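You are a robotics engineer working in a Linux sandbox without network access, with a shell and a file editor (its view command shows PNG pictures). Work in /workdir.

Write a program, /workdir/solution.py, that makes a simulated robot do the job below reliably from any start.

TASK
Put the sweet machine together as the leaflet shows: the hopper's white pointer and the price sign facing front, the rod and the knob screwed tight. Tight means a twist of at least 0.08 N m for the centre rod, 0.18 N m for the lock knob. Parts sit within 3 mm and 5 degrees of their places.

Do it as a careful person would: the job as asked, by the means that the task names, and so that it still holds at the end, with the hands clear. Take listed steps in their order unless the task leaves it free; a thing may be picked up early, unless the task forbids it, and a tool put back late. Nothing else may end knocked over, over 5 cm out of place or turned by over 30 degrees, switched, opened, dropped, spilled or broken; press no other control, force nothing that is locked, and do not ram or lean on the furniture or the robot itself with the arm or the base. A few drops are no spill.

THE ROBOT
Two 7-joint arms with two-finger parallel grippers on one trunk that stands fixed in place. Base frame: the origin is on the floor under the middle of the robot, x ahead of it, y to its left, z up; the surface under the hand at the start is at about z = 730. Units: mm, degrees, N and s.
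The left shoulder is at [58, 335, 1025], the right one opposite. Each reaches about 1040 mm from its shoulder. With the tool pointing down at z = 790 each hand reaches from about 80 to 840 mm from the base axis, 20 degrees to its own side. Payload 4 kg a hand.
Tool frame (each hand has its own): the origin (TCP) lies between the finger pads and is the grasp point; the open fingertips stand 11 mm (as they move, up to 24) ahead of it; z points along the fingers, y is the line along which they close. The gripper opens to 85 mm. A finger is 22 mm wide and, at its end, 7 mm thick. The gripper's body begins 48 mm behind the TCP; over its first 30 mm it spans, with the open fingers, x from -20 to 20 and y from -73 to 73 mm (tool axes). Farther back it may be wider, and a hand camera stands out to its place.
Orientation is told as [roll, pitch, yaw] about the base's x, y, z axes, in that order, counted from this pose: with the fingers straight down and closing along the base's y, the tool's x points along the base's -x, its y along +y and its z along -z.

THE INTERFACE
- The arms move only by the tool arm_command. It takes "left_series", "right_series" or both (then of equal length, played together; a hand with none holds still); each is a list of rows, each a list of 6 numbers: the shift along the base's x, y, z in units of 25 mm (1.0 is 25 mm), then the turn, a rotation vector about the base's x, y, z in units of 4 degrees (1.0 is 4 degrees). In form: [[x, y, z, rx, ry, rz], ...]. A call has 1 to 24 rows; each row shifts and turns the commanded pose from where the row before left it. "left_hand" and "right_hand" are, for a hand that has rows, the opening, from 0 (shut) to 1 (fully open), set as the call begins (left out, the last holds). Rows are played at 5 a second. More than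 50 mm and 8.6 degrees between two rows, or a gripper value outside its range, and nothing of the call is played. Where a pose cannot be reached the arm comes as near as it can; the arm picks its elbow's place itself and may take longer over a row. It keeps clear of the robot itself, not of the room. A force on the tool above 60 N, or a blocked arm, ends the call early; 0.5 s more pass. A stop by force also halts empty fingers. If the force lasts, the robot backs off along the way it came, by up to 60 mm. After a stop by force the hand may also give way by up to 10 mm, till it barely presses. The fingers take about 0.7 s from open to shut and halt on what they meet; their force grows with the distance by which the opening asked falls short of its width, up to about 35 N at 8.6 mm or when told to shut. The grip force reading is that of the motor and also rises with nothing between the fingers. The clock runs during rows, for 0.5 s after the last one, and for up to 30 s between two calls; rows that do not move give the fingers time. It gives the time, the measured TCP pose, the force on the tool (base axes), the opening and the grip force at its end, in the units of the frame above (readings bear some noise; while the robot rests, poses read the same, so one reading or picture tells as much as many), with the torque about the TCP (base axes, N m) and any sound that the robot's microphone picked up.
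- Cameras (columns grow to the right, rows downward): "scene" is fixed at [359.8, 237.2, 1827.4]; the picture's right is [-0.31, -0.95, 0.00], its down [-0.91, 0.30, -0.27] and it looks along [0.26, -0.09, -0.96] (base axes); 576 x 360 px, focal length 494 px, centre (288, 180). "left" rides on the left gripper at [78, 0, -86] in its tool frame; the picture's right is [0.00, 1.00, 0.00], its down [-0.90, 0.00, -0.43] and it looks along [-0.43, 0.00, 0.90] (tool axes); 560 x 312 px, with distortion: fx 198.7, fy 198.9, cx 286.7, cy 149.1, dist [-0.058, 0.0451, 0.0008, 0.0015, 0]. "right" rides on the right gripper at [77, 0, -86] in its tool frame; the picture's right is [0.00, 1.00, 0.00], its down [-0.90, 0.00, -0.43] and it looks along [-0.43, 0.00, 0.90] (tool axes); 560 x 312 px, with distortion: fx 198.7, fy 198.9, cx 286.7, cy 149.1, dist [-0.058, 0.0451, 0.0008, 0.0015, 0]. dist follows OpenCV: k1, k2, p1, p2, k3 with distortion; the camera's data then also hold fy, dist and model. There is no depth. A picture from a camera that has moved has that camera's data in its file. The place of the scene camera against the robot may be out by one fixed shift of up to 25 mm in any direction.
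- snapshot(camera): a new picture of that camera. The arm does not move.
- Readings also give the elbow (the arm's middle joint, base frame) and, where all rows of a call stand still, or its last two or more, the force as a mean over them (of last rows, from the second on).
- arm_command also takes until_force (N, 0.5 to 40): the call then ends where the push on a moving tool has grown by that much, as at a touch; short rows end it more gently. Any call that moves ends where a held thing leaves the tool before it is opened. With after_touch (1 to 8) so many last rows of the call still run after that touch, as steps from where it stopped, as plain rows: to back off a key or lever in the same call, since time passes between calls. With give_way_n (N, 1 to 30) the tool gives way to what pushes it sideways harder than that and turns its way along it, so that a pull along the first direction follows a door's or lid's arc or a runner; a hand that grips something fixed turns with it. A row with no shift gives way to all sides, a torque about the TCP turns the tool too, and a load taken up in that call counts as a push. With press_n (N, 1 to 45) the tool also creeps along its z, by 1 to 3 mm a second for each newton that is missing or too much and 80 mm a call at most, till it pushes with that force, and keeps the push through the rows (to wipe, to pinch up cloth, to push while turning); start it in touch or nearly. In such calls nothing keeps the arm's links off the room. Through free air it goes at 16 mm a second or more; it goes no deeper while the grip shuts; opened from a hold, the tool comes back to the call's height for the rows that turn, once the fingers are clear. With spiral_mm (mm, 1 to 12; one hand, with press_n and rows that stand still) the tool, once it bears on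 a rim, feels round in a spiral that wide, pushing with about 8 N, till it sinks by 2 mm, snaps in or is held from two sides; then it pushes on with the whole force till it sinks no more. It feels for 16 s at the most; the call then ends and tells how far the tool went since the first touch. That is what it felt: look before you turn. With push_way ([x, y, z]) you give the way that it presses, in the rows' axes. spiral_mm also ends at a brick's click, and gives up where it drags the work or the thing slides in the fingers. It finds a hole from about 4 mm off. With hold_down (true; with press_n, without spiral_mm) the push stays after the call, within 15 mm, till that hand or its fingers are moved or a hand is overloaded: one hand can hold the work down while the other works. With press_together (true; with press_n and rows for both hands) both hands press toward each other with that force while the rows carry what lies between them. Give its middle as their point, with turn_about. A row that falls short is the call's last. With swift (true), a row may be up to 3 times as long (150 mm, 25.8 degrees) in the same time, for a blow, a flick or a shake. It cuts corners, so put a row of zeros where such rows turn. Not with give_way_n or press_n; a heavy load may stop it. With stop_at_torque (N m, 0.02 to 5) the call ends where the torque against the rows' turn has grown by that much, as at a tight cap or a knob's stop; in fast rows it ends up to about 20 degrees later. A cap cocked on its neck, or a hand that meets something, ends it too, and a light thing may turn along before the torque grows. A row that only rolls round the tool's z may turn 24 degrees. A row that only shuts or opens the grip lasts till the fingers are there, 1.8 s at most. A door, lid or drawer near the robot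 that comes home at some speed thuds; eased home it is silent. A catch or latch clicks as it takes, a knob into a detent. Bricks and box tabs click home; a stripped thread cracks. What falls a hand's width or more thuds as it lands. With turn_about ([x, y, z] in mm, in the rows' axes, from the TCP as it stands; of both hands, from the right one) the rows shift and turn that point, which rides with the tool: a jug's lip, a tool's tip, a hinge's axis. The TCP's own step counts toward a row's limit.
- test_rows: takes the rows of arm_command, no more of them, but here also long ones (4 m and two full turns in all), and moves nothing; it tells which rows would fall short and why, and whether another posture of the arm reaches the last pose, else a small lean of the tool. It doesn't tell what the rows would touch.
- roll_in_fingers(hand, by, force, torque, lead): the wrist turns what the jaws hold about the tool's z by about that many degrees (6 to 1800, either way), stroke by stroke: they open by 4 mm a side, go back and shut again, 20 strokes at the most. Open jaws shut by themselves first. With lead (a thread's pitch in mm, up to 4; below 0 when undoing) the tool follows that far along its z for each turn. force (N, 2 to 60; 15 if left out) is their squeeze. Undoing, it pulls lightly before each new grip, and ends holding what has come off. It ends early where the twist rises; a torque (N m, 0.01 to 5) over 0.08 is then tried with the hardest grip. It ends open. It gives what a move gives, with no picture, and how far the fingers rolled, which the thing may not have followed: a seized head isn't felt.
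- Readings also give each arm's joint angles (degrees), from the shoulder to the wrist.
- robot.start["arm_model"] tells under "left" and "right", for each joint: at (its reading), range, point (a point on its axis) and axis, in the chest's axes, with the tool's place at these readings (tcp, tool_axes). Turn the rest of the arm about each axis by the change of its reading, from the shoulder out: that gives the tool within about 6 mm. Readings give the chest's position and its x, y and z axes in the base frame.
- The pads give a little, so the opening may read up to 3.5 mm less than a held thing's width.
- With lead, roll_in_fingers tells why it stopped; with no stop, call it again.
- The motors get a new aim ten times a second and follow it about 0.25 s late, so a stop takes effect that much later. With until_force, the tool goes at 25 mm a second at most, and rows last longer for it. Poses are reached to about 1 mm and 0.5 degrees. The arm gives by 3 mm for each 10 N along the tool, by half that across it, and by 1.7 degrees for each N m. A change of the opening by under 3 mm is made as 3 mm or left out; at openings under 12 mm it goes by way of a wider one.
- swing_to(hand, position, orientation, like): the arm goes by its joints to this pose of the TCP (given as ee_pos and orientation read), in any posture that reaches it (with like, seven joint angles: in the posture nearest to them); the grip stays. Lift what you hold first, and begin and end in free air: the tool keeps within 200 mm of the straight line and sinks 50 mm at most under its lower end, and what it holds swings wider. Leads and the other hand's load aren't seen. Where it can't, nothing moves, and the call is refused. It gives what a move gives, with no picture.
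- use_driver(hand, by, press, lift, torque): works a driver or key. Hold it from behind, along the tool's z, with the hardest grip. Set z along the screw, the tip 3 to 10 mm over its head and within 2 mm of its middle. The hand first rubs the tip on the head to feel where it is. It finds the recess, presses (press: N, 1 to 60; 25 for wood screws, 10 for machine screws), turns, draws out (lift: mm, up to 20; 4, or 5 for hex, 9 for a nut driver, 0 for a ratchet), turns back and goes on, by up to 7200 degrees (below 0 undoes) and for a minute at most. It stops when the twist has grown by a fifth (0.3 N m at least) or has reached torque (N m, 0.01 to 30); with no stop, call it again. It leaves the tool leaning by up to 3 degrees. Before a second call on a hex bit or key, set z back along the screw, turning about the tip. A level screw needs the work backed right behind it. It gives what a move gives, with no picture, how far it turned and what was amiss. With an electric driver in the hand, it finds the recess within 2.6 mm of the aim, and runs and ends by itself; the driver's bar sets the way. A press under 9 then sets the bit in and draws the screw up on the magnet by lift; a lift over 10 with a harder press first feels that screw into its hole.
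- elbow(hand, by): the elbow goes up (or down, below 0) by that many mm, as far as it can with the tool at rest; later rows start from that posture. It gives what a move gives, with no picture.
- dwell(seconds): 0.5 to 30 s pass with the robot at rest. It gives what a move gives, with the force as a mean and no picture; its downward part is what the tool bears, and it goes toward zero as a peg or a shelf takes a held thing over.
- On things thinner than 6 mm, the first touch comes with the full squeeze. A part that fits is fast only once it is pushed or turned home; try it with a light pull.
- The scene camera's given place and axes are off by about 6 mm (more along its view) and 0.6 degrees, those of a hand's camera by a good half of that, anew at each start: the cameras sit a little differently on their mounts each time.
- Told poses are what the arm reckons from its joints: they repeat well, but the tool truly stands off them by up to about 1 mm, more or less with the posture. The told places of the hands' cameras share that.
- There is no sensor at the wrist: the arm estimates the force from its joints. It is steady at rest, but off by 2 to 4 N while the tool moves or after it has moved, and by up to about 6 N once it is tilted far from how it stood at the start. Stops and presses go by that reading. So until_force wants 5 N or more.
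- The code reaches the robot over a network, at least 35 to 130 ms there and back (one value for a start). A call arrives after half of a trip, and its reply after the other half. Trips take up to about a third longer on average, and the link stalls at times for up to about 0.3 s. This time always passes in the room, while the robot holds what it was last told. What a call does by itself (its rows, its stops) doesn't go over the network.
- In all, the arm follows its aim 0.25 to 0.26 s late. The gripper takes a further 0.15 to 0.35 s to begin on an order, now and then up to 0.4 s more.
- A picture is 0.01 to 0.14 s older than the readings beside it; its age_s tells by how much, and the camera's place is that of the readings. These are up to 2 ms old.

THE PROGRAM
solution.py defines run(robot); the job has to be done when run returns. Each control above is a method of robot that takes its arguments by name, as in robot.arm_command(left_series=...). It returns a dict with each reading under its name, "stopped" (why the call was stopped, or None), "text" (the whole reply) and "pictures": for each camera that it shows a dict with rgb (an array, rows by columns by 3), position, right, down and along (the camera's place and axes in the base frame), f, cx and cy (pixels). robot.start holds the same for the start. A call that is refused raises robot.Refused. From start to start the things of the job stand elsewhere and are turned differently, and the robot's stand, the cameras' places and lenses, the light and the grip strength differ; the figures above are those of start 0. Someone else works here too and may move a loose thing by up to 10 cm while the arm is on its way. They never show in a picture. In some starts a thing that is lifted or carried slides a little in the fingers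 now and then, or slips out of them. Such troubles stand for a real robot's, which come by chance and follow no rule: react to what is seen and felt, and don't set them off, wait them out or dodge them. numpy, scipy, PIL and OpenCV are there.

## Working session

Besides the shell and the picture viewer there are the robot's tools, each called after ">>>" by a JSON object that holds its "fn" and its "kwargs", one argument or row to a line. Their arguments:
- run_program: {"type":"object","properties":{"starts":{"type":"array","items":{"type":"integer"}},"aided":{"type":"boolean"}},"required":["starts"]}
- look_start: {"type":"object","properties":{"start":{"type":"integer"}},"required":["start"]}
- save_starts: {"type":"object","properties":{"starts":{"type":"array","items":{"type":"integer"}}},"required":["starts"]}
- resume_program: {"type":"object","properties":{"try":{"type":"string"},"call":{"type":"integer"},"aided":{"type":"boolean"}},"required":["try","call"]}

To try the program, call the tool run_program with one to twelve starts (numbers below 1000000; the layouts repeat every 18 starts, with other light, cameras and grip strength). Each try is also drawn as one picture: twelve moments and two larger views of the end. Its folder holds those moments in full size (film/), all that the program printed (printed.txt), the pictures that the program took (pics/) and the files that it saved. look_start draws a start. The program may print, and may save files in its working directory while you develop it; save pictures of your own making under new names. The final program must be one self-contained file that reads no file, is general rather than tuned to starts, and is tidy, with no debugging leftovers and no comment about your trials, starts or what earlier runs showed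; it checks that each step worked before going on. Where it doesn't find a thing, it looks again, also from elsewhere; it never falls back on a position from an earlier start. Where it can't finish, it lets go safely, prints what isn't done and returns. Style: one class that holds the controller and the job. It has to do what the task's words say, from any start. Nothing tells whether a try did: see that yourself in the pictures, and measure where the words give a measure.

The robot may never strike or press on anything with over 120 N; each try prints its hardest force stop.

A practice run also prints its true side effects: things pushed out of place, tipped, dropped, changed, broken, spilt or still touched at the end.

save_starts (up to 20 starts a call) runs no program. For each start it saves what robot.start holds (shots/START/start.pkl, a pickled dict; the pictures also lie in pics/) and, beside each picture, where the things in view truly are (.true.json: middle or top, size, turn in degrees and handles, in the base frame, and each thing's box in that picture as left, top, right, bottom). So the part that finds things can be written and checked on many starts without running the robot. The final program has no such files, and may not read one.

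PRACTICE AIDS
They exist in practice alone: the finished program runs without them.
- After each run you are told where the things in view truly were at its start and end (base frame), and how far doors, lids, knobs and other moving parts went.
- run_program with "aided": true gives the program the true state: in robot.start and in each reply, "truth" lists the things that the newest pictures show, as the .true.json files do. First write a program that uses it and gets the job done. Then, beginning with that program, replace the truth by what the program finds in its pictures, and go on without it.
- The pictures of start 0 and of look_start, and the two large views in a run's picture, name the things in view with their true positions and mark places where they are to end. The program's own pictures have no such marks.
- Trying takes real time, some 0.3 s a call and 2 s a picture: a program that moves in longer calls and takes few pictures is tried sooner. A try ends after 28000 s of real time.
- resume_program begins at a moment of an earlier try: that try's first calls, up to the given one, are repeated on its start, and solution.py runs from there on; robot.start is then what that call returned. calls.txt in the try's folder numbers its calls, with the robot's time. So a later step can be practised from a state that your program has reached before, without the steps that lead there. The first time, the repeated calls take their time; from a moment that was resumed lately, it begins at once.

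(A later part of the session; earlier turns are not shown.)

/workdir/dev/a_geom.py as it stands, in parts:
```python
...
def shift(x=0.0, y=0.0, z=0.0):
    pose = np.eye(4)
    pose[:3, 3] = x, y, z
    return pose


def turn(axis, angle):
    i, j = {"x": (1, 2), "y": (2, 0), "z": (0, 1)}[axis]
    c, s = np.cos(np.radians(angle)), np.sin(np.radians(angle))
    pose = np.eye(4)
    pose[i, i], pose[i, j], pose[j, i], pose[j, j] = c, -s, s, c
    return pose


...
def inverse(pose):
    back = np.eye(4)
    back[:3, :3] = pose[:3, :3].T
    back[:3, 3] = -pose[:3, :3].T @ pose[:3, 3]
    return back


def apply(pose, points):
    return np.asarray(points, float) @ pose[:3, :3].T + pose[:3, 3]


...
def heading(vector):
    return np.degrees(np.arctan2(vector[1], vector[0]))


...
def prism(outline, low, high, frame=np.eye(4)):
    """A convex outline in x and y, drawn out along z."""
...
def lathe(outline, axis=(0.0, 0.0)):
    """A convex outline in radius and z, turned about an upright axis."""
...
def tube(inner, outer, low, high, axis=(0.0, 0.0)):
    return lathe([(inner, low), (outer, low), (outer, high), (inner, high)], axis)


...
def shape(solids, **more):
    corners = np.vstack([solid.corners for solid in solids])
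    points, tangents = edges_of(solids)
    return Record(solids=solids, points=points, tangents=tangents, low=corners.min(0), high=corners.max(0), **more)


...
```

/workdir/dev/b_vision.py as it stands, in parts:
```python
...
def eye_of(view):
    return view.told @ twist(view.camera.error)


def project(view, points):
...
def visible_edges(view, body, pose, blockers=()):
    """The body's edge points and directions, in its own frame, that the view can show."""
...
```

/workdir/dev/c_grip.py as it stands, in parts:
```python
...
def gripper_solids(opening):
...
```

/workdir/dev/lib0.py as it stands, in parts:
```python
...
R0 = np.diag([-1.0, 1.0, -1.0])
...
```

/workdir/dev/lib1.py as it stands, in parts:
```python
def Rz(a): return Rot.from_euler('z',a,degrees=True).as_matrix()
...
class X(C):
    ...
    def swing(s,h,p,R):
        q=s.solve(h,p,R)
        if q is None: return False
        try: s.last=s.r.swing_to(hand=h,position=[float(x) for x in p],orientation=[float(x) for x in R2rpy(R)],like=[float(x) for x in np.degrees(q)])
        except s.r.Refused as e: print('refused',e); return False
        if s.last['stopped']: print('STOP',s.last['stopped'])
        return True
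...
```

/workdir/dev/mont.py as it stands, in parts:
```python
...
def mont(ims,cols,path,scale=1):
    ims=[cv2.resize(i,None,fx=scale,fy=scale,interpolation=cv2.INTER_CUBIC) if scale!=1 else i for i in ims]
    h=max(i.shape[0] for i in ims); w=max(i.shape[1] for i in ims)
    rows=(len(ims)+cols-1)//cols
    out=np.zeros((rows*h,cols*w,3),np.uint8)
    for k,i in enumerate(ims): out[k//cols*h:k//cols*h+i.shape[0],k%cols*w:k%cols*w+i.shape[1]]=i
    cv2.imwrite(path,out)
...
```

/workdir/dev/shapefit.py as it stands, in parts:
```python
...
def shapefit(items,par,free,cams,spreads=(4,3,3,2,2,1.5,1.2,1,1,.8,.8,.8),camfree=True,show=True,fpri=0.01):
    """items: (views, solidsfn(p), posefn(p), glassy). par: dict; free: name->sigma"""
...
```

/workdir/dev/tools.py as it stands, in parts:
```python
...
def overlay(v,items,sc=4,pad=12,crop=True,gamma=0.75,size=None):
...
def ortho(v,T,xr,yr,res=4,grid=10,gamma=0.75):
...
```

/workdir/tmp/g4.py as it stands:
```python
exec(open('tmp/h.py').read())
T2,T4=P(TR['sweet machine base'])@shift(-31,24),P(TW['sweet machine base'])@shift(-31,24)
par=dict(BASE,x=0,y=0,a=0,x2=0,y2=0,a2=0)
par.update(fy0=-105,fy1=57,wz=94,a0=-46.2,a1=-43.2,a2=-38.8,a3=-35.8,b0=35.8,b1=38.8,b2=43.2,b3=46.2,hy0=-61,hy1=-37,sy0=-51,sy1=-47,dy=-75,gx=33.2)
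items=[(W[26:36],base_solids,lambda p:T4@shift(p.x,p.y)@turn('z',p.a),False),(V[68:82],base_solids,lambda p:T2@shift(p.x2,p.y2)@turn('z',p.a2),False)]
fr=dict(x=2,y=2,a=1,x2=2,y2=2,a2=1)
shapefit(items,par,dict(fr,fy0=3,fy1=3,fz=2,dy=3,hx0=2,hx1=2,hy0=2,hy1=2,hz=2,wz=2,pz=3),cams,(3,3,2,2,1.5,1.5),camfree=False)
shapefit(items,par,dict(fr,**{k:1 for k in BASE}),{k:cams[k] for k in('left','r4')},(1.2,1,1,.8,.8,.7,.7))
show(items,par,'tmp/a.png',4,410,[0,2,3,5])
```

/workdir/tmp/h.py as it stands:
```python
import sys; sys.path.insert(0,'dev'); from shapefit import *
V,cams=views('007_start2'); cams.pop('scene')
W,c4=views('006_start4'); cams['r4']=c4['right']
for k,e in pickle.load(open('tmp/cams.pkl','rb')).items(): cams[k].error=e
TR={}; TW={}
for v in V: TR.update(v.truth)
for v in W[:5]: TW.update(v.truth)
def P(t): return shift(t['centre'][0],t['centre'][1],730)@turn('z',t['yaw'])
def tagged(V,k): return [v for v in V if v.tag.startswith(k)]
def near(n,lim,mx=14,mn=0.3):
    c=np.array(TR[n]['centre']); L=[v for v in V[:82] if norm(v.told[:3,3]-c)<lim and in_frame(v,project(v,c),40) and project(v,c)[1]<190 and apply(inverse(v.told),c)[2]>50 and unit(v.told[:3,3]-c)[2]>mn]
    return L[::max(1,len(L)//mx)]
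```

View /workdir/tmp/a.png

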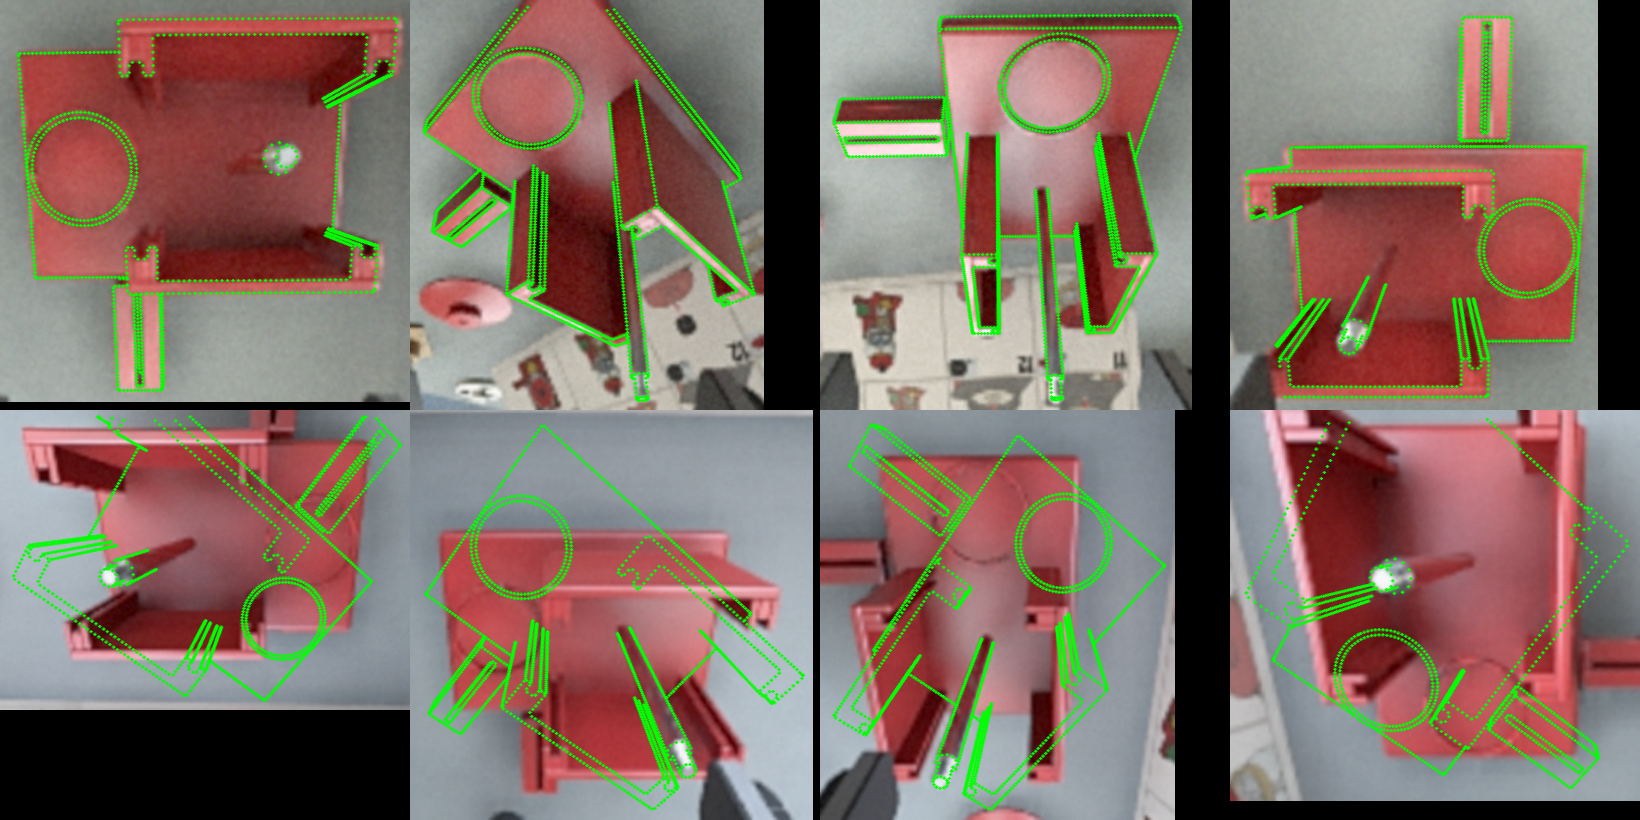

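```bash
cd /workdir; export OMP_NUM_THREADS=1 OPENBLAS_NUM_THREADS=1
sed -i "s/x2=0,y2=0,a2=0/x2=0,y2=0,aa=0/; s/turn('z',p.a2)/turn('z',p.aa)/; s/y2=2,a2=1/y2=2,aa=1/; s/fy1=57/fy1=53/; s/hy0=-61,hy1=-37,sy0=-51,sy1=-47,dy=-75/hy0=-62,hy1=-38,sy0=-52,sy1=-48,dy=-76.4,hz=20,fz=11/" tmp/g4.py; python3 tmp/g4.py &
cat > tmp/g5.py <<'E'
exec(open('tmp/h.py').read())
def go(name,VV,sf,par,T,gl=False,fixed=(),pick=None,coarse=(3,2.5,2,1.5),pose=dict(x=1,y=1,a=1)):
    par=dict(par,x=0,y=0,a=0,z=0,tx=0); print(name,len(VV))
    it=[(VV,sf,lambda p:T@shift(p.x,p.y,p.z)@turn('z',p.a)@turn('x',p.tx),gl)]
    fr={k:2 for k in par if k not in fixed and k not in('z','tx')}; fr.update(pose)
    shapefit(it,par,fr,cams,coarse+(1.2,1,1,.8,.7,.7),camfree=False)
    p=Record(**par); b=shape(sf(p),glassy=gl)
    return [overlay(VV[i],[(b,it[0][2](p),())],size=270,pad=6) for i in pick]
ims=[]
def chute(p): return [box(-p.cw,p.cw,-p.ch,p.ch,0,p.ct),box(-p.sw,p.sw,p.s0,p.s0+p.st,p.ct,p.sh),box(-p.sw,p.sw,p.s1-p.st,p.s1,p.ct,p.sh),box(-p.sw,-p.sw+p.st,p.s0,p.s1,p.ct,p.sh),box(p.sw-p.st,p.sw,p.s0,p.s1,p.ct,p.sh)]
ims+=go('chute',W[:11],chute,dict(sw=13,s0=0,s1=16,st=2,sh=26,cw=32.5,ch=19,ct=3),P(TW['chute plate']),pick=[0,1])
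ims+=go('hopper',tagged(V,'hopper'),lambda p:[box(-p.w,p.w,-p.w,p.w,0,p.pz),tube(p.r0,p.r1,p.pz,p.h),prism([(-p.pw,-p.w),(p.pw,-p.w),(0,-p.pl)],p.p0,p.p1),tube(p.bore,p.bore+.5,p.pz,p.pz+.6)],dict(w=50,pz=6,r0=38,r1=42,h=41,pw=11,pl=64,p0=3,p1=6,bore=4.5),P(TR['hopper'])@shift(0,7),pick=[0,1,2,5])
ims+=go('large',tagged(V,'large'),lambda p:[tube(p.r0,p.r1,0,p.h)],dict(r0=43.5,r1=50,h=16),P(TR['large ring']),pick=[0,1])
ims+=go('small',tagged(V,'small'),lambda p:[tube(p.r0,p.r1,0,p.h)],dict(r0=38,r1=44,h=14),P(TR['small ring']),pick=[0,3])
ims+=go('lid',tagged(V,'domed'),lambda p:[tube(0,p.r0,0,p.z0),lathe([(p.bore,p.z0),(p.R,p.z0),(p.R,p.z1),(p.hub,p.z2),(p.bore,p.z2)]),tube(p.bore,p.hub,p.z2,p.h)],dict(r0=30,z0=6,z1=9,z2=17,R=44,hub=15,h=27,bore=3.5),P(TR['domed lid']),pick=[0,1,2])
ims+=go('stirrer',tagged(V,'stirrer'),lambda p:[tube(p.bore,p.hub,0,p.h)]+[box(p.hub-1,p.L,-p.w,p.w,p.z0,p.z1,turn('z',a)) for a in(0,90,180,270)],dict(bore=4.5,hub=11,h=16,L=33,w=2,z0=3,z1=7),P(TR['stirrer']),pick=[1,2,4])
ims+=go('knob',near('lock knob',260),lambda p:[tube(0,p.r,0,p.h)],dict(r=15,h=20),P(TR['lock knob']),pick=[0,1,2])
def hexa(r): return [(r*np.cos(np.radians(a)),r*np.sin(np.radians(a))) for a in range(0,360,60)]
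ims+=go('rod',tagged(V,'centre'),lambda p:[prism(hexa(p.r),p.cz,p.z1),tube(0,p.tr,p.z1,p.h),tube(p.c0,p.c1,p.bz,p.cz)],dict(r=8,z1=82,tr=3,h=112,c0=9.5,c1=15,bz=7,cz=27),P(TR['centre rod']),pick=[1,2,4])
def block(p): return [box(-p.w,p.w,p.y0,p.y1,0,p.bz)]+[box(-p.w,p.w,a,b,p.bz,p.h) for a,b in((p.y0,p.s0-p.g),(p.s0+p.g,p.s1-p.g),(p.s1+p.g,p.s2-p.g),(p.s2+p.g,p.e))]+[tube(9.5,15,p.bz,27,(0,73))]
ims+=go('block',tagged(V,'parts')+tagged(V,'price')+V[:6],block,dict(w=40,y0=-95,y1=95,bz=7,h=17,s0=-80,s1=-30,s2=20,g=2,e=35),P(TR['parts block']),pick=[1,2])
mont(ims,6,'tmp/b.png')
E
python3 tmp/g5.py > tmp/g5.txt; wait; cat tmp/g5.txt
```

```text
x=1.46 y=0.91 a=0.02 x2=-0.38 y2=-0.49 aa=0.08 fy0=-105.17 fy1=55.29 fz=10.44 dy=-76.10 hx0=56.93 hx1=115.71 hy0=-61.93 hy1=-38.21 hz=19.82 wz=95.11 pz=139.71±0.2
[(0.29, 0.62), (0.29, 0.63)]
x=1.33 y=1.06 a=0.30 x2=-0.35 y2=-0.32 aa=-0.09 fx=55.42 fy0=-105.63 fy1=55.48 fz=9.46 pr=3.85 pz=138.82±0.2 tr=2.50 tz=149.79±0.2 dr0=25.47 dr1=26.91 dz=13.84 dy=-76.76 hx0=57.70 hx1=115.68 hy0=-62.10 hy1=-38.26 sy0=-52.00 sy1=-48.34 sx0=61.51±0.4 sx1=113.25±0.3 hz=19.51 wx0=41.13 wx1=45.84 wz=94.54 a0=-46.36 a1=-43.59 a2=-38.93 a3=-35.43 b0=35.37 b1=38.74 b2=43.88 b3=45.44 cx=28.58 gx=32.86
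[(0.23, 0.44), (0.23, 0.42)]
left [ 0.94 -2.17 -2.38 -0.42 -0.12 -0.07 -0.  ]
r4 [ 0.37  3.49 -7.54  0.42  0.2   0.13 -0.  ]
chute 11
sw=11.01 s0=2.46 s1=13.81 st=0.03 sh=23.68 cw=32.67 ch=19.34 ct=3.31 x=0.14 y=0.03 a=-0.40
[(0.34, 0.42)]
hopper 6
w=51.71 pz=6.57 r0=37.92 r1=41.88 h=41.50 pw=11.14±0.3 pl=66.01±0.4 p0=2.95±1.9 p1=6.81±0.5 bore=4.19 x=0.13 y=1.11 a=-0.16
[(0.37, 0.48)]
large 4
r0=43.02 r1=49.95 h=15.63 x=-0.29 y=-0.27 a=-0.00±1.0
[(0.35, 0.44)]
small 4
r0=38.25 r1=44.05 h=13.34 x=-1.07 y=-0.37 a=0.00±1.0
[(0.44, 0.37)]
lid 4
r0=29.13±0.2 z0=8.63 z1=8.63 z2=17.00±2.0 R=43.96 hub=15.61 h=26.90 bore=3.47±0.2 x=1.13 y=0.30 a=0.00±1.0
[(0.45, 0.32)]
stirrer 5
bore=4.40 hub=10.84 h=15.56 L=32.94 w=1.92 z0=4.35±0.2 z1=4.36 x=-0.64 y=0.48 a=0.98
[(0.44, 0.47)]
knob 6
r=14.37 h=18.92 x=1.46 y=-1.06 a=-0.00±1.0
[(0.34, 0.56)]
rod 7
r=9.08 z1=79.60±0.2 tr=2.55 h=110.79±0.3 c0=8.87 c1=14.73 bz=7.67±0.2 cz=26.67 x=-0.06 y=-0.08 a=1.70±0.7
[(0.27, 0.48)]
block 17
w=39.85 y0=-95.10 y1=94.92 bz=6.40 h=18.20 s0=-78.08 s1=-27.24 s2=18.37 g=0.03 e=34.86 x=-0.48 y=0.86 a=-0.16
[(0.35, 0.43)]
```

View /workdir/tmp/b.png

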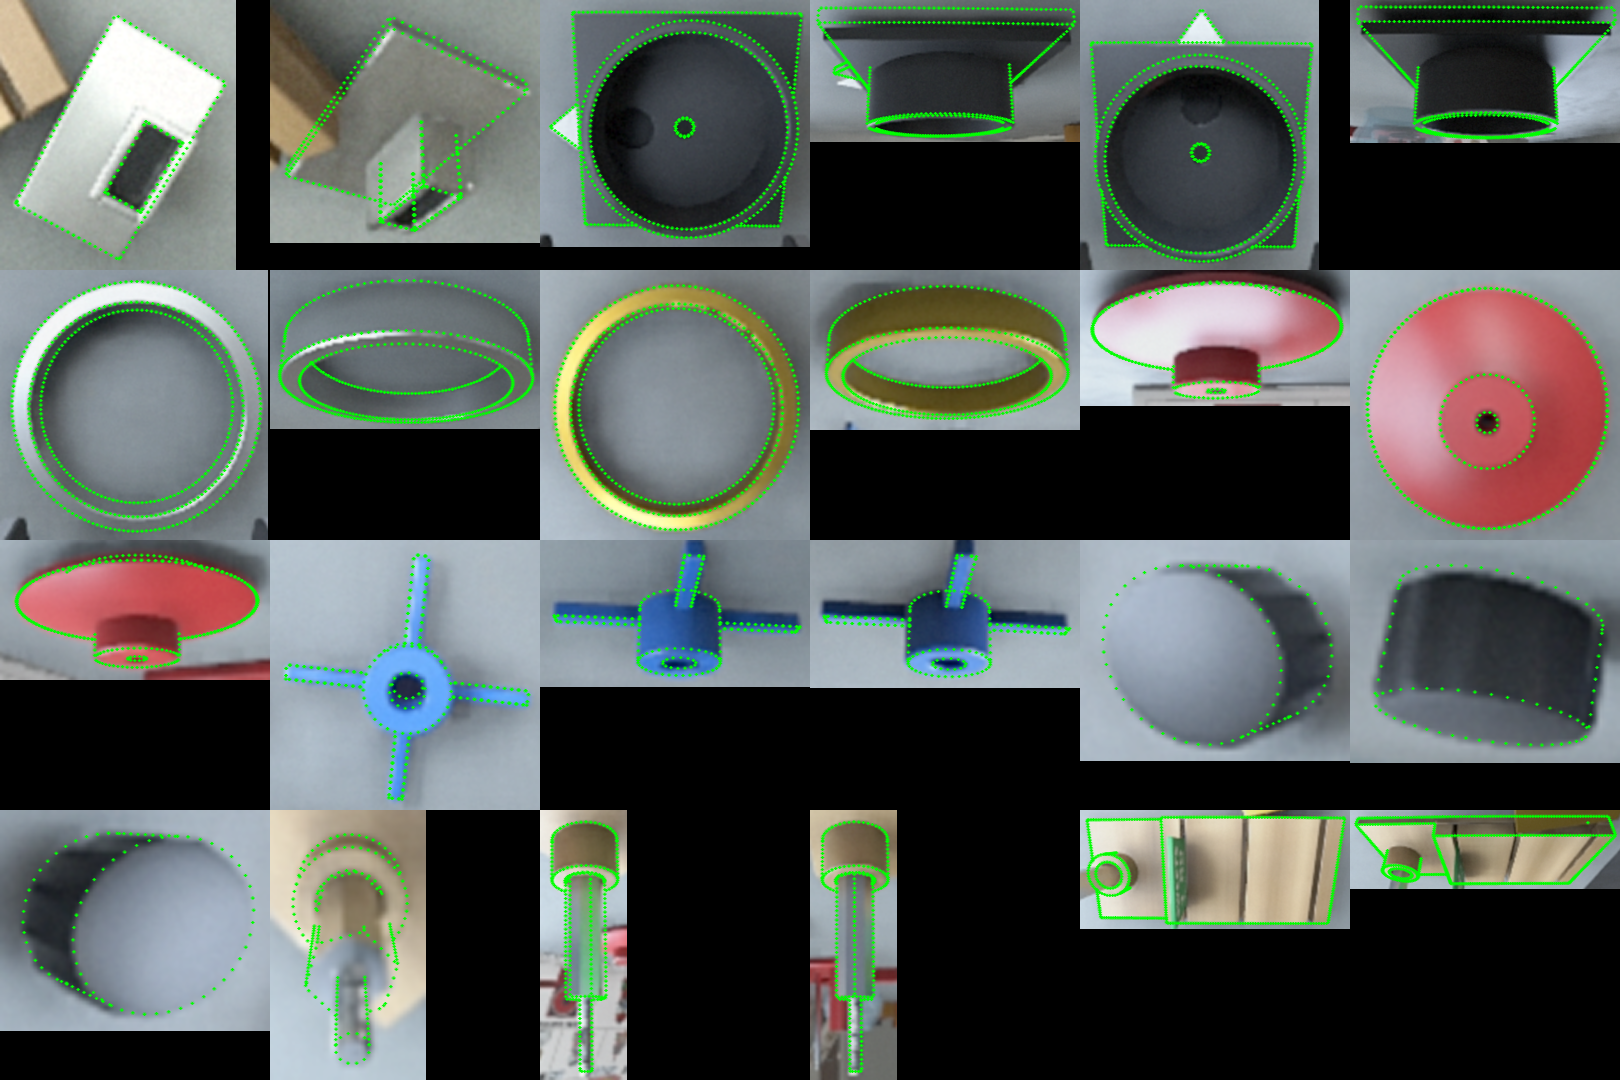

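```bash
cd /workdir; export OMP_NUM_THREADS=1 OPENBLAS_NUM_THREADS=1
cat > tmp/g6.py <<'E'
exec(open('tmp/h.py').read())
def side(v,T,xr,zr,res,grid=10,az=None,off=0,g=.75):
    c=T[:3,3]; e=eye_of(v)[:3,3]; a=heading(e-c)+90 if az is None else az
    return ortho(v,shift(*c)@turn('z',a)@shift(0,-off,0)@turn('x',90),xr,zr,res,grid,g)
H=P(TR['hopper'])@shift(0,7)
ims=[side(V[57],H,(-60,60),(-25,55),4.5,az=31-90,off=50,g=.5),side(V[61],H,(-60,60),(-25,55),4.5,az=301-90,off=50,g=.5),
side(V[20],P(TR['domed lid'])@shift(1,0),(-60,60),(-25,55),4.5)]
mont(ims,3,'tmp/a.png')
G=P(TR['globe'])
ims=[side(V[64],G,(-70,70),(-20,115),4,g=1.3),side(V[67],G,(-70,70),(-20,115),4,g=1.3),ortho(V[66],G@shift(z=95),(-60,60),(-60,60),4.5,10,1.3)]
mont(ims,3,'tmp/b.png')
C=P(TW['chute plate'])
t=TR['chute plate']
ims=[ortho(W[8],C@shift(z=26),(-22,22),(-10,25),9,5),side(V[8],P(t),(-30,30),(-8,40),7,5,az=68-90,off=13),side(V[2],P(TR['coin plate']),(-30,30),(-12,25),7,5,az=5,off=3,g=.5),
 side(V[44],P(TR['stirrer']),(-36,36),(-10,25),5.5,5)]
mont(ims,4,'tmp/c.png')
a,b,c=[cv2.imread(f'tmp/{k}.png') for k in 'abc']; w=max(i.shape[1] for i in(a,b,c))
cv2.imwrite('tmp/a.png',np.vstack([np.pad(i,((0,0),(0,w-i.shape[1]),(0,0))) for i in(a,b,c)]))
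E
python3 tmp/g6.py
```

```text
(no output)
```

View /workdir/tmp/a.png

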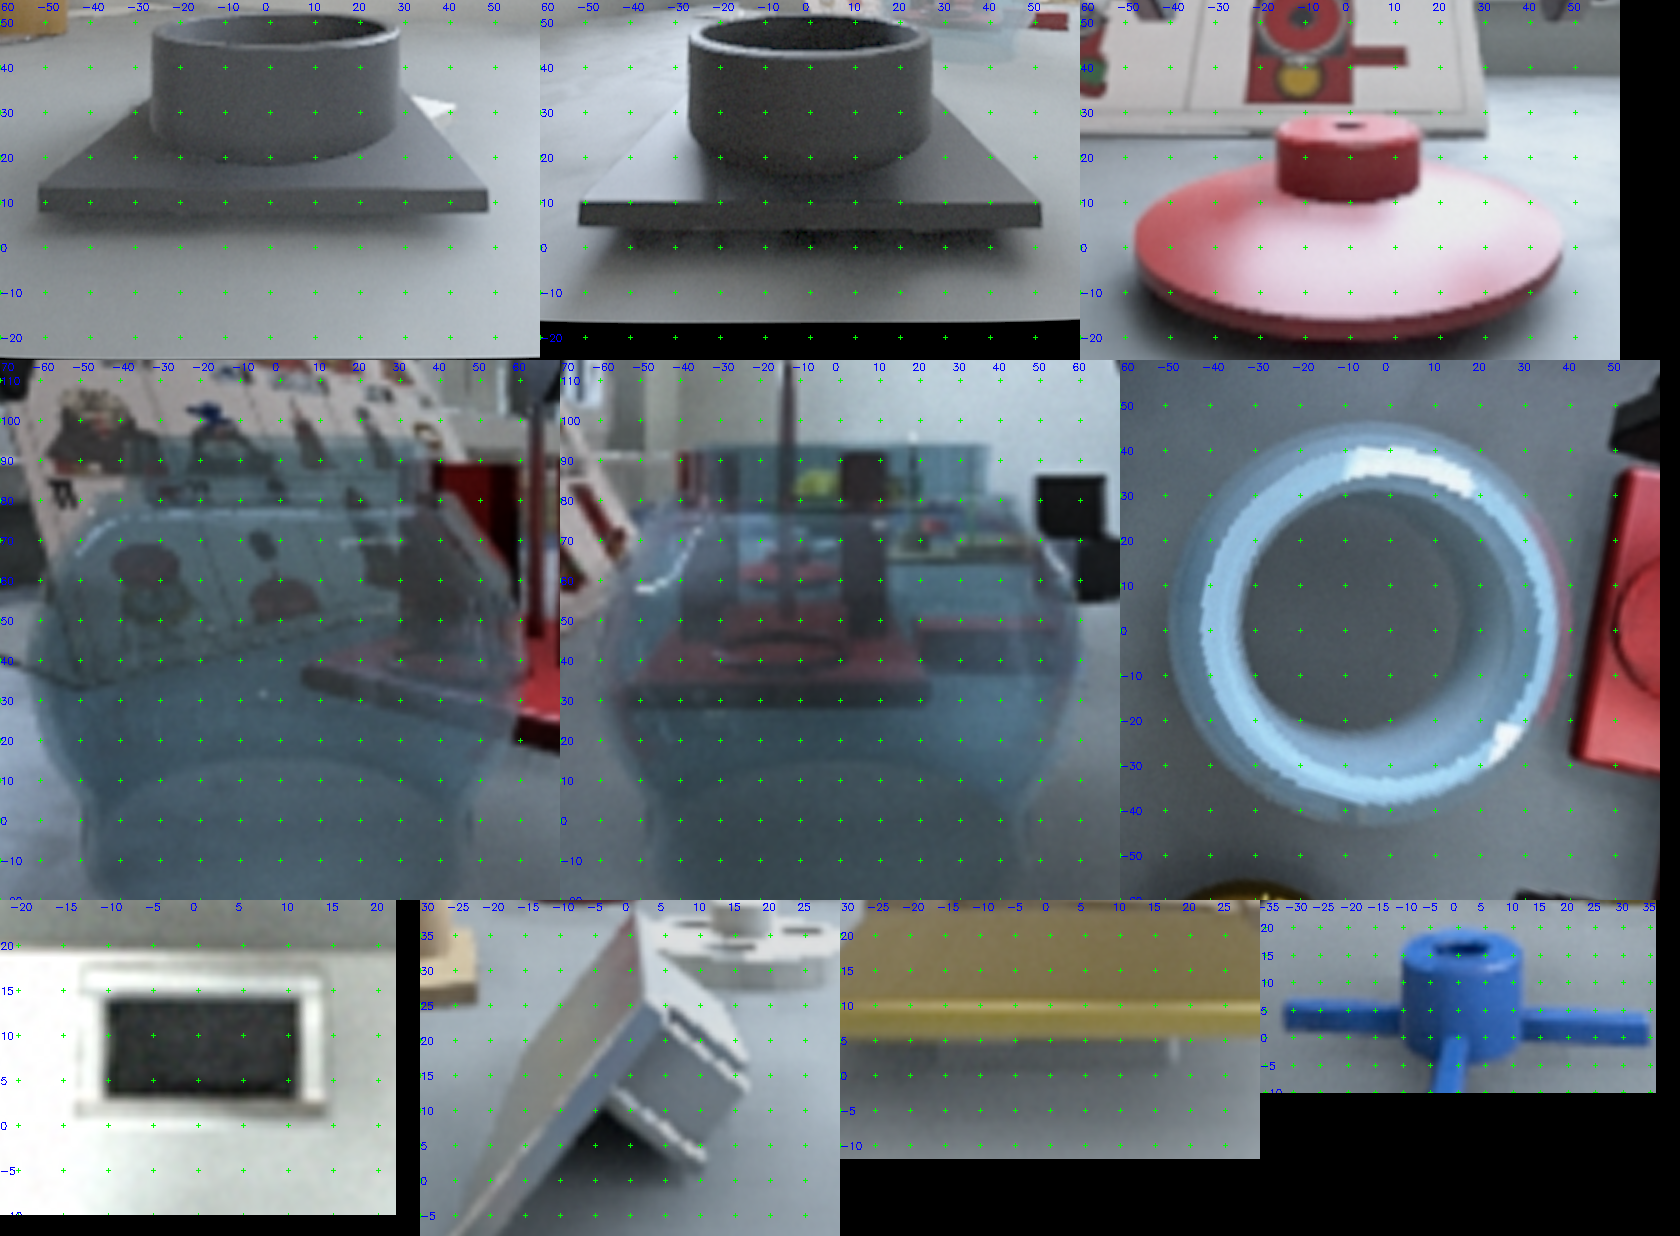

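```bash
cd /workdir; export OMP_NUM_THREADS=1 OPENBLAS_NUM_THREADS=1
cat > tmp/g7.py <<'E'
exec(open('tmp/h.py').read())
ims=[]
for VV in ([v for v in V[:82] if v.hand=='left'],[v for v in V[:82] if v.hand=='right'],W):
    v=VV[0]; m=Record(**vars(v)); m.rgb=np.median([u.rgb for u in VV],0).astype('f4')
    g=shape(gripper_solids(85.1)); m.gripper=None
    px=project(m,apply(v.tool,visible_edges(m,g,v.tool)[0]))
    im=cv2.resize((255*(m.rgb[170:,100:470,::-1]/255)**.6).astype('u1'),None,fx=4.4,fy=4.4,interpolation=cv2.INTER_CUBIC)
    for p in (px-[100,170]+.5)*4.4-.5: cv2.circle(im,(int(p[0]*8),int(p[1]*8)),8,(0,255,0),-1,cv2.LINE_AA,3)
    ims.append(im); print(np.round(inverse(v.tool)@v.told,3)[:3].tolist())
mont(ims[:2],1,'tmp/a.png')
# wheel holes
mont([ortho(V[15],P(TR['dosing wheel'])@shift(z=10.7),(-40,40),(-40,40),5)],1,'tmp/b.png')
E
python3 tmp/g7.py; grep swing runs/007_start2/calls.txt | head -3; sed -n 1,12p runs/007_start2/calls.txt
cat > dev/e5.py <<'E'
def run(robot):
    c=X(robot)
    def rep(tag,r): print(tag,r['t'],r['right_ee_pos'],r['right_orientation'],r['right_contact_force'],r['right_moment'],r['right_opening'],r['right_joint angles'])
    c.swing('right',np.array([600,-200,950.]),Rz(120)@R0); rep('swing',c.last)
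    rep('dwell',robot.dwell(seconds=1))
    for d in ([0,0,0],[0,0,0],[.3,0,0],[.3,0,0],[.3,0,0],[-.3,0,0],[-.3,0,0],[0,.5,0],[0,-.5,0],[0,0,-.5],[0,0,.5],[0,0,-20],[0,0,20],[30,0,0],[-30,0,0]):
        r=robot.arm_command(right_series=[[x/25 for x in d]+[0,0,0]]); rep(d,r)
    print(r['text']); print(r.get('pictures',{}).keys())
    r=robot.arm_command(right_series=[[0,0,-1,0,0,0]]*3); rep('down',r); rep('dwell',robot.dwell(seconds=0.5))
    r=robot.arm_command(right_series=[[0,0,1,0,0,0]]*3+[[0]*6]); rep('up',r); rep('dwell',robot.dwell(seconds=0.5))
    r=robot.arm_command(right_series=[[0,0,0,0,0,2]]*12+[[0]*6]); rep('turn',r)
    r=robot.arm_command(right_series=[[0,0,0,0,0,-2]]*24); rep('turn',r)
    r=robot.arm_command(right_series=[[0,0,0,0,0,-2]]*10); rep('turn',r)
    r=robot.test_rows(right_series=[[0,0,0,0,0,-2]]*10); print({k:v for k,v in r.items() if k!='pictures'})
    r=robot.test_rows(right_series=[[0,0,0,0,0,2]]*10); print({k:v for k,v in r.items() if k!='pictures'})
    r=robot.snapshot(camera='right'); print(list(r.keys()),r['text'])
    for g in (0.3,0.1,0,0.1,0.2):
        r=robot.arm_command(right_series=[[0]*6],right_hand=g); rep(g,r)
E
cat dev/lib0.py dev/kin.py dev/lib1.py dev/e5.py > solution.py
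```

```text
[[0.002, -0.902, -0.432, 76.877], [1.0, 0.002, -0.0, -0.254], [0.001, -0.432, 0.902, -86.346]]
[[0.002, -0.902, -0.431, 77.108], [1.0, 0.002, 0.001, -0.73], [0.0, -0.431, 0.902, -85.008]]
[[0.002, -0.903, -0.43, 77.127], [1.0, 0.002, -0.001, -0.4], [0.002, -0.43, 0.903, -85.399]]
2 18.3 s swing_to
6 25.7 s swing_to
10 33.8 s swing_to
1 1.6 s arm_command
2 18.3 s swing_to
3 20.1 s arm_command
4 20.2 s snapshot
5 21.8 s arm_command
6 25.7 s swing_to
7 27.4 s arm_command
8 27.5 s snapshot
9 29.2 s arm_command
10 33.8 s swing_to
11 35.4 s arm_command
12 35.5 s snapshot
```

>>> {"fn": "run_program", "kwargs": {
  "starts": [7]
}}

```text
start 7: the program ran to its end; ended at 48 s after 32 calls; force stops 0; side effects: none; picture: runs/008_start7/film.png
truly, at the start (base frame, mm): sweet machine base middle [573.0, -149.0, 805.0], turned -96.0 degrees; coin box middle [516.0, -355.0, 770.0], turned -4.0 degrees; catch dish middle [410.0, -291.0, 737.0], turned 176.0 degrees; chute plate middle [388.0, -579.0, 739.0], turned 45.0 degrees; coin plate middle [488.0, -582.0, 739.0], turned -55.0 degrees; price sign middle [499.0, -459.0, 768.0], turned -96.0 degrees; hopper middle [592.0, 295.0, 750.0], turned -127.0 degrees; dosing wheel middle [646.0, -515.0, 741.0], turned 156.0 degrees; stirrer middle [409.0, -22.0, 738.0], turned -130.0 degrees; large ring middle [431.0, 372.0, 738.0], turned -126.0 degrees; globe middle [609.0, 28.0, 777.0], turned -83.0 degrees; small ring middle [430.0, 134.0, 737.0], turned -74.0 degrees; domed lid middle [683.0, -346.0, 743.0], turned -72.0 degrees; centre rod middle [552.0, -465.0, 789.0], turned -96.0 degrees; lock knob middle [364.0, -114.0, 740.0], turned -136.0 degrees; parts block middle [480.0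, -457.0, 743.0], turned -96.0 degrees
truly, at the end (base frame, mm): sweet machine base middle [573.0, -149.0, 805.0], turned -96.0 degrees; coin box middle [516.0, -355.0, 770.0], turned -4.0 degrees; catch dish middle [410.0, -291.0, 737.0], turned 176.0 degrees; chute plate middle [388.0, -579.0, 739.0], turned 45.0 degrees; coin plate middle [488.0, -582.0, 739.0], turned -55.0 degrees; price sign middle [499.0, -459.0, 768.0], turned -96.0 degrees; hopper middle [592.0, 295.0, 750.0], turned -127.0 degrees; dosing wheel middle [646.0, -515.0, 741.0], turned 156.0 degrees; stirrer middle [409.0, -22.0, 738.0], turned -130.0 degrees; large ring middle [431.0, 372.0, 738.0], turned -126.0 degrees; globe middle [609.0, 28.0, 777.0], turned -83.0 degrees; small ring middle [430.0, 134.0, 737.0], turned -74.0 degrees; domed lid middle [683.0, -346.0, 743.0], turned -72.0 degrees; centre rod middle [552.0, -465.0, 789.0], turned -96.0 degrees; lock knob middle [364.0, -114.0, 740.0], turned -136.0 degrees; leaflet middle [802.0, -48.0, 863.0], turned -91.0 degrees
, 1.9, 71.1, -1.4, 71.3, -72.6]
right_elbow: [309.0, -272.0, 1359.0]
right joints allow a turn about the tool's z of: [130.0, -280.0]
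chest position: [0.0, 0.1, 1024.7]
chest axes: [[1.0, 0.0, 0.0001], [0.0, 1.0, 0.0], [-0.0001, 0.0, 1.0]]
dict_keys([])
down 26.5 [600.2, -199.2, 875.1] [-0.2, -0.1, 119.8] [0.3, -0.6, -0.8] [0.07, -0.05, 0.07] 85.3 [14.5, 41.8, 2.1, 77.4, -1.8, 60.6, -72.2]
dwell 27.5 [599.9, -199.4, 875.1] [-0.2, -0.1, 119.8] [0.6, -0.5, -1.2] [0.08, 0.0, 0.1] 85.3 [14.5, 41.8, 2.1, 77.5, -1.8, 60.6, -72.3]
up 28.9 [600.2, -199.8, 950.1] [-0.2, -0.1, 119.8] [1.3, 0.3, -1.3] [0.06, 0.08, -0.12] 85.3 [14.7, 37.5, 2.5, 70.8, -1.8, 71.5, -72.3]
dwell 30.0 [600.1, -199.9, 949.6] [-0.2, -0.1, 119.8] [1.3, 0.3, -1.3] [0.07, 0.09, -0.11] 85.3 [14.7, 37.5, 2.5, 70.8, -1.8, 71.6, -72.3]
turn 33.2 [600.3, -200.7, 949.8] [0.3, 0.0, -144.0] [-1.6, 0.2, -1.0] [-0.02, -0.25, 0.03] 85.3 [2.6, 39.5, -20.9, 70.2, 14.0, 72.7, 12.7]
turn 38.5 [600.3, -199.5, 949.6] [-0.1, -0.2, 23.8] [-1.1, -0.6, -2.8] [0.11, -0.24, 0.09] 85.3 [27.0, 38.7, 25.5, 71.6, -16.4, 73.0, -157.9]
turn 41.3 [599.1, -200.5, 949.7] [0.1, -0.2, -27.5] [-1.1, -0.2, -0.9] [0.01, -0.22, 0.05] 85.3 [45.1, 76.2, 114.9, 72.8, -83.2, 117.3, -175.0]
{'stopped': None, 'text': 'right hand would fall short: row 1, 2, 3, 4, 5, 6, 7, 8, 9, 10 (row 1: joint 6, 7 at its end (1 is at the shoulder); short by 1.0 mm and 8.0 degrees; another posture of the arm reaches the last pose)', 'right hand would fall short': 'row 1, 2, 3, 4, 5, 6, 7, 8, 9, 10 (row 1: joint 6, 7 at its end (1 is at the shoulder); short by 1.0 mm and 8.0 degrees; another posture of the arm reaches the last pose)'}
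{'stopped': None, 'text': 'every row is in reach', 'every row is in reach': ''}
['stopped', 'text', 'taken', 'pictures'] taken
0.3 43.3 [599.2, -200.8, 949.8] [0.1, -0.2, -27.9] [-0.9, -0.4, -1.0] [0.04, -0.19, 0.04] 26.1 [45.0, 76.1, 114.8, 72.8, -83.1, 117.2, -175.4]
0.1 44.6 [599.2, -200.8, 949.8] [0.1, -0.2, -27.9] [-0.9, -0.4, -0.9] [0.03, -0.18, 0.04] 8.1 [45.0, 76.1, 114.8, 72.8, -83.1, 117.2, -175.4]
0 45.8 [599.2, -200.8, 949.8] [0.1, -0.2, -27.9] [-0.9, -0.4, -1.0] [0.04, -0.2, 0.05] 0.0 [45.0, 76.1, 114.8, 72.8, -83.1, 117.2, -175.4]
0.1 47.0 [599.2, -200.8, 949.8] [0.1, -0.2, -27.9] [-0.9, -0.4, -1.0] [0.03, -0.18, 0.04] 8.1 [45.0, 76.1, 114.8, 72.8, -83.1, 117.2, -175.4]
0.2 48.0 [599.2, -200.8, 949.8] [0.1, -0.2, -27.9] [-0.9, -0.4, -1.0] [0.04, -0.17, 0.04] 16.8 [45.0, 76.1, 114.8, 72.8, -83.1, 117.2, -175.4]
```

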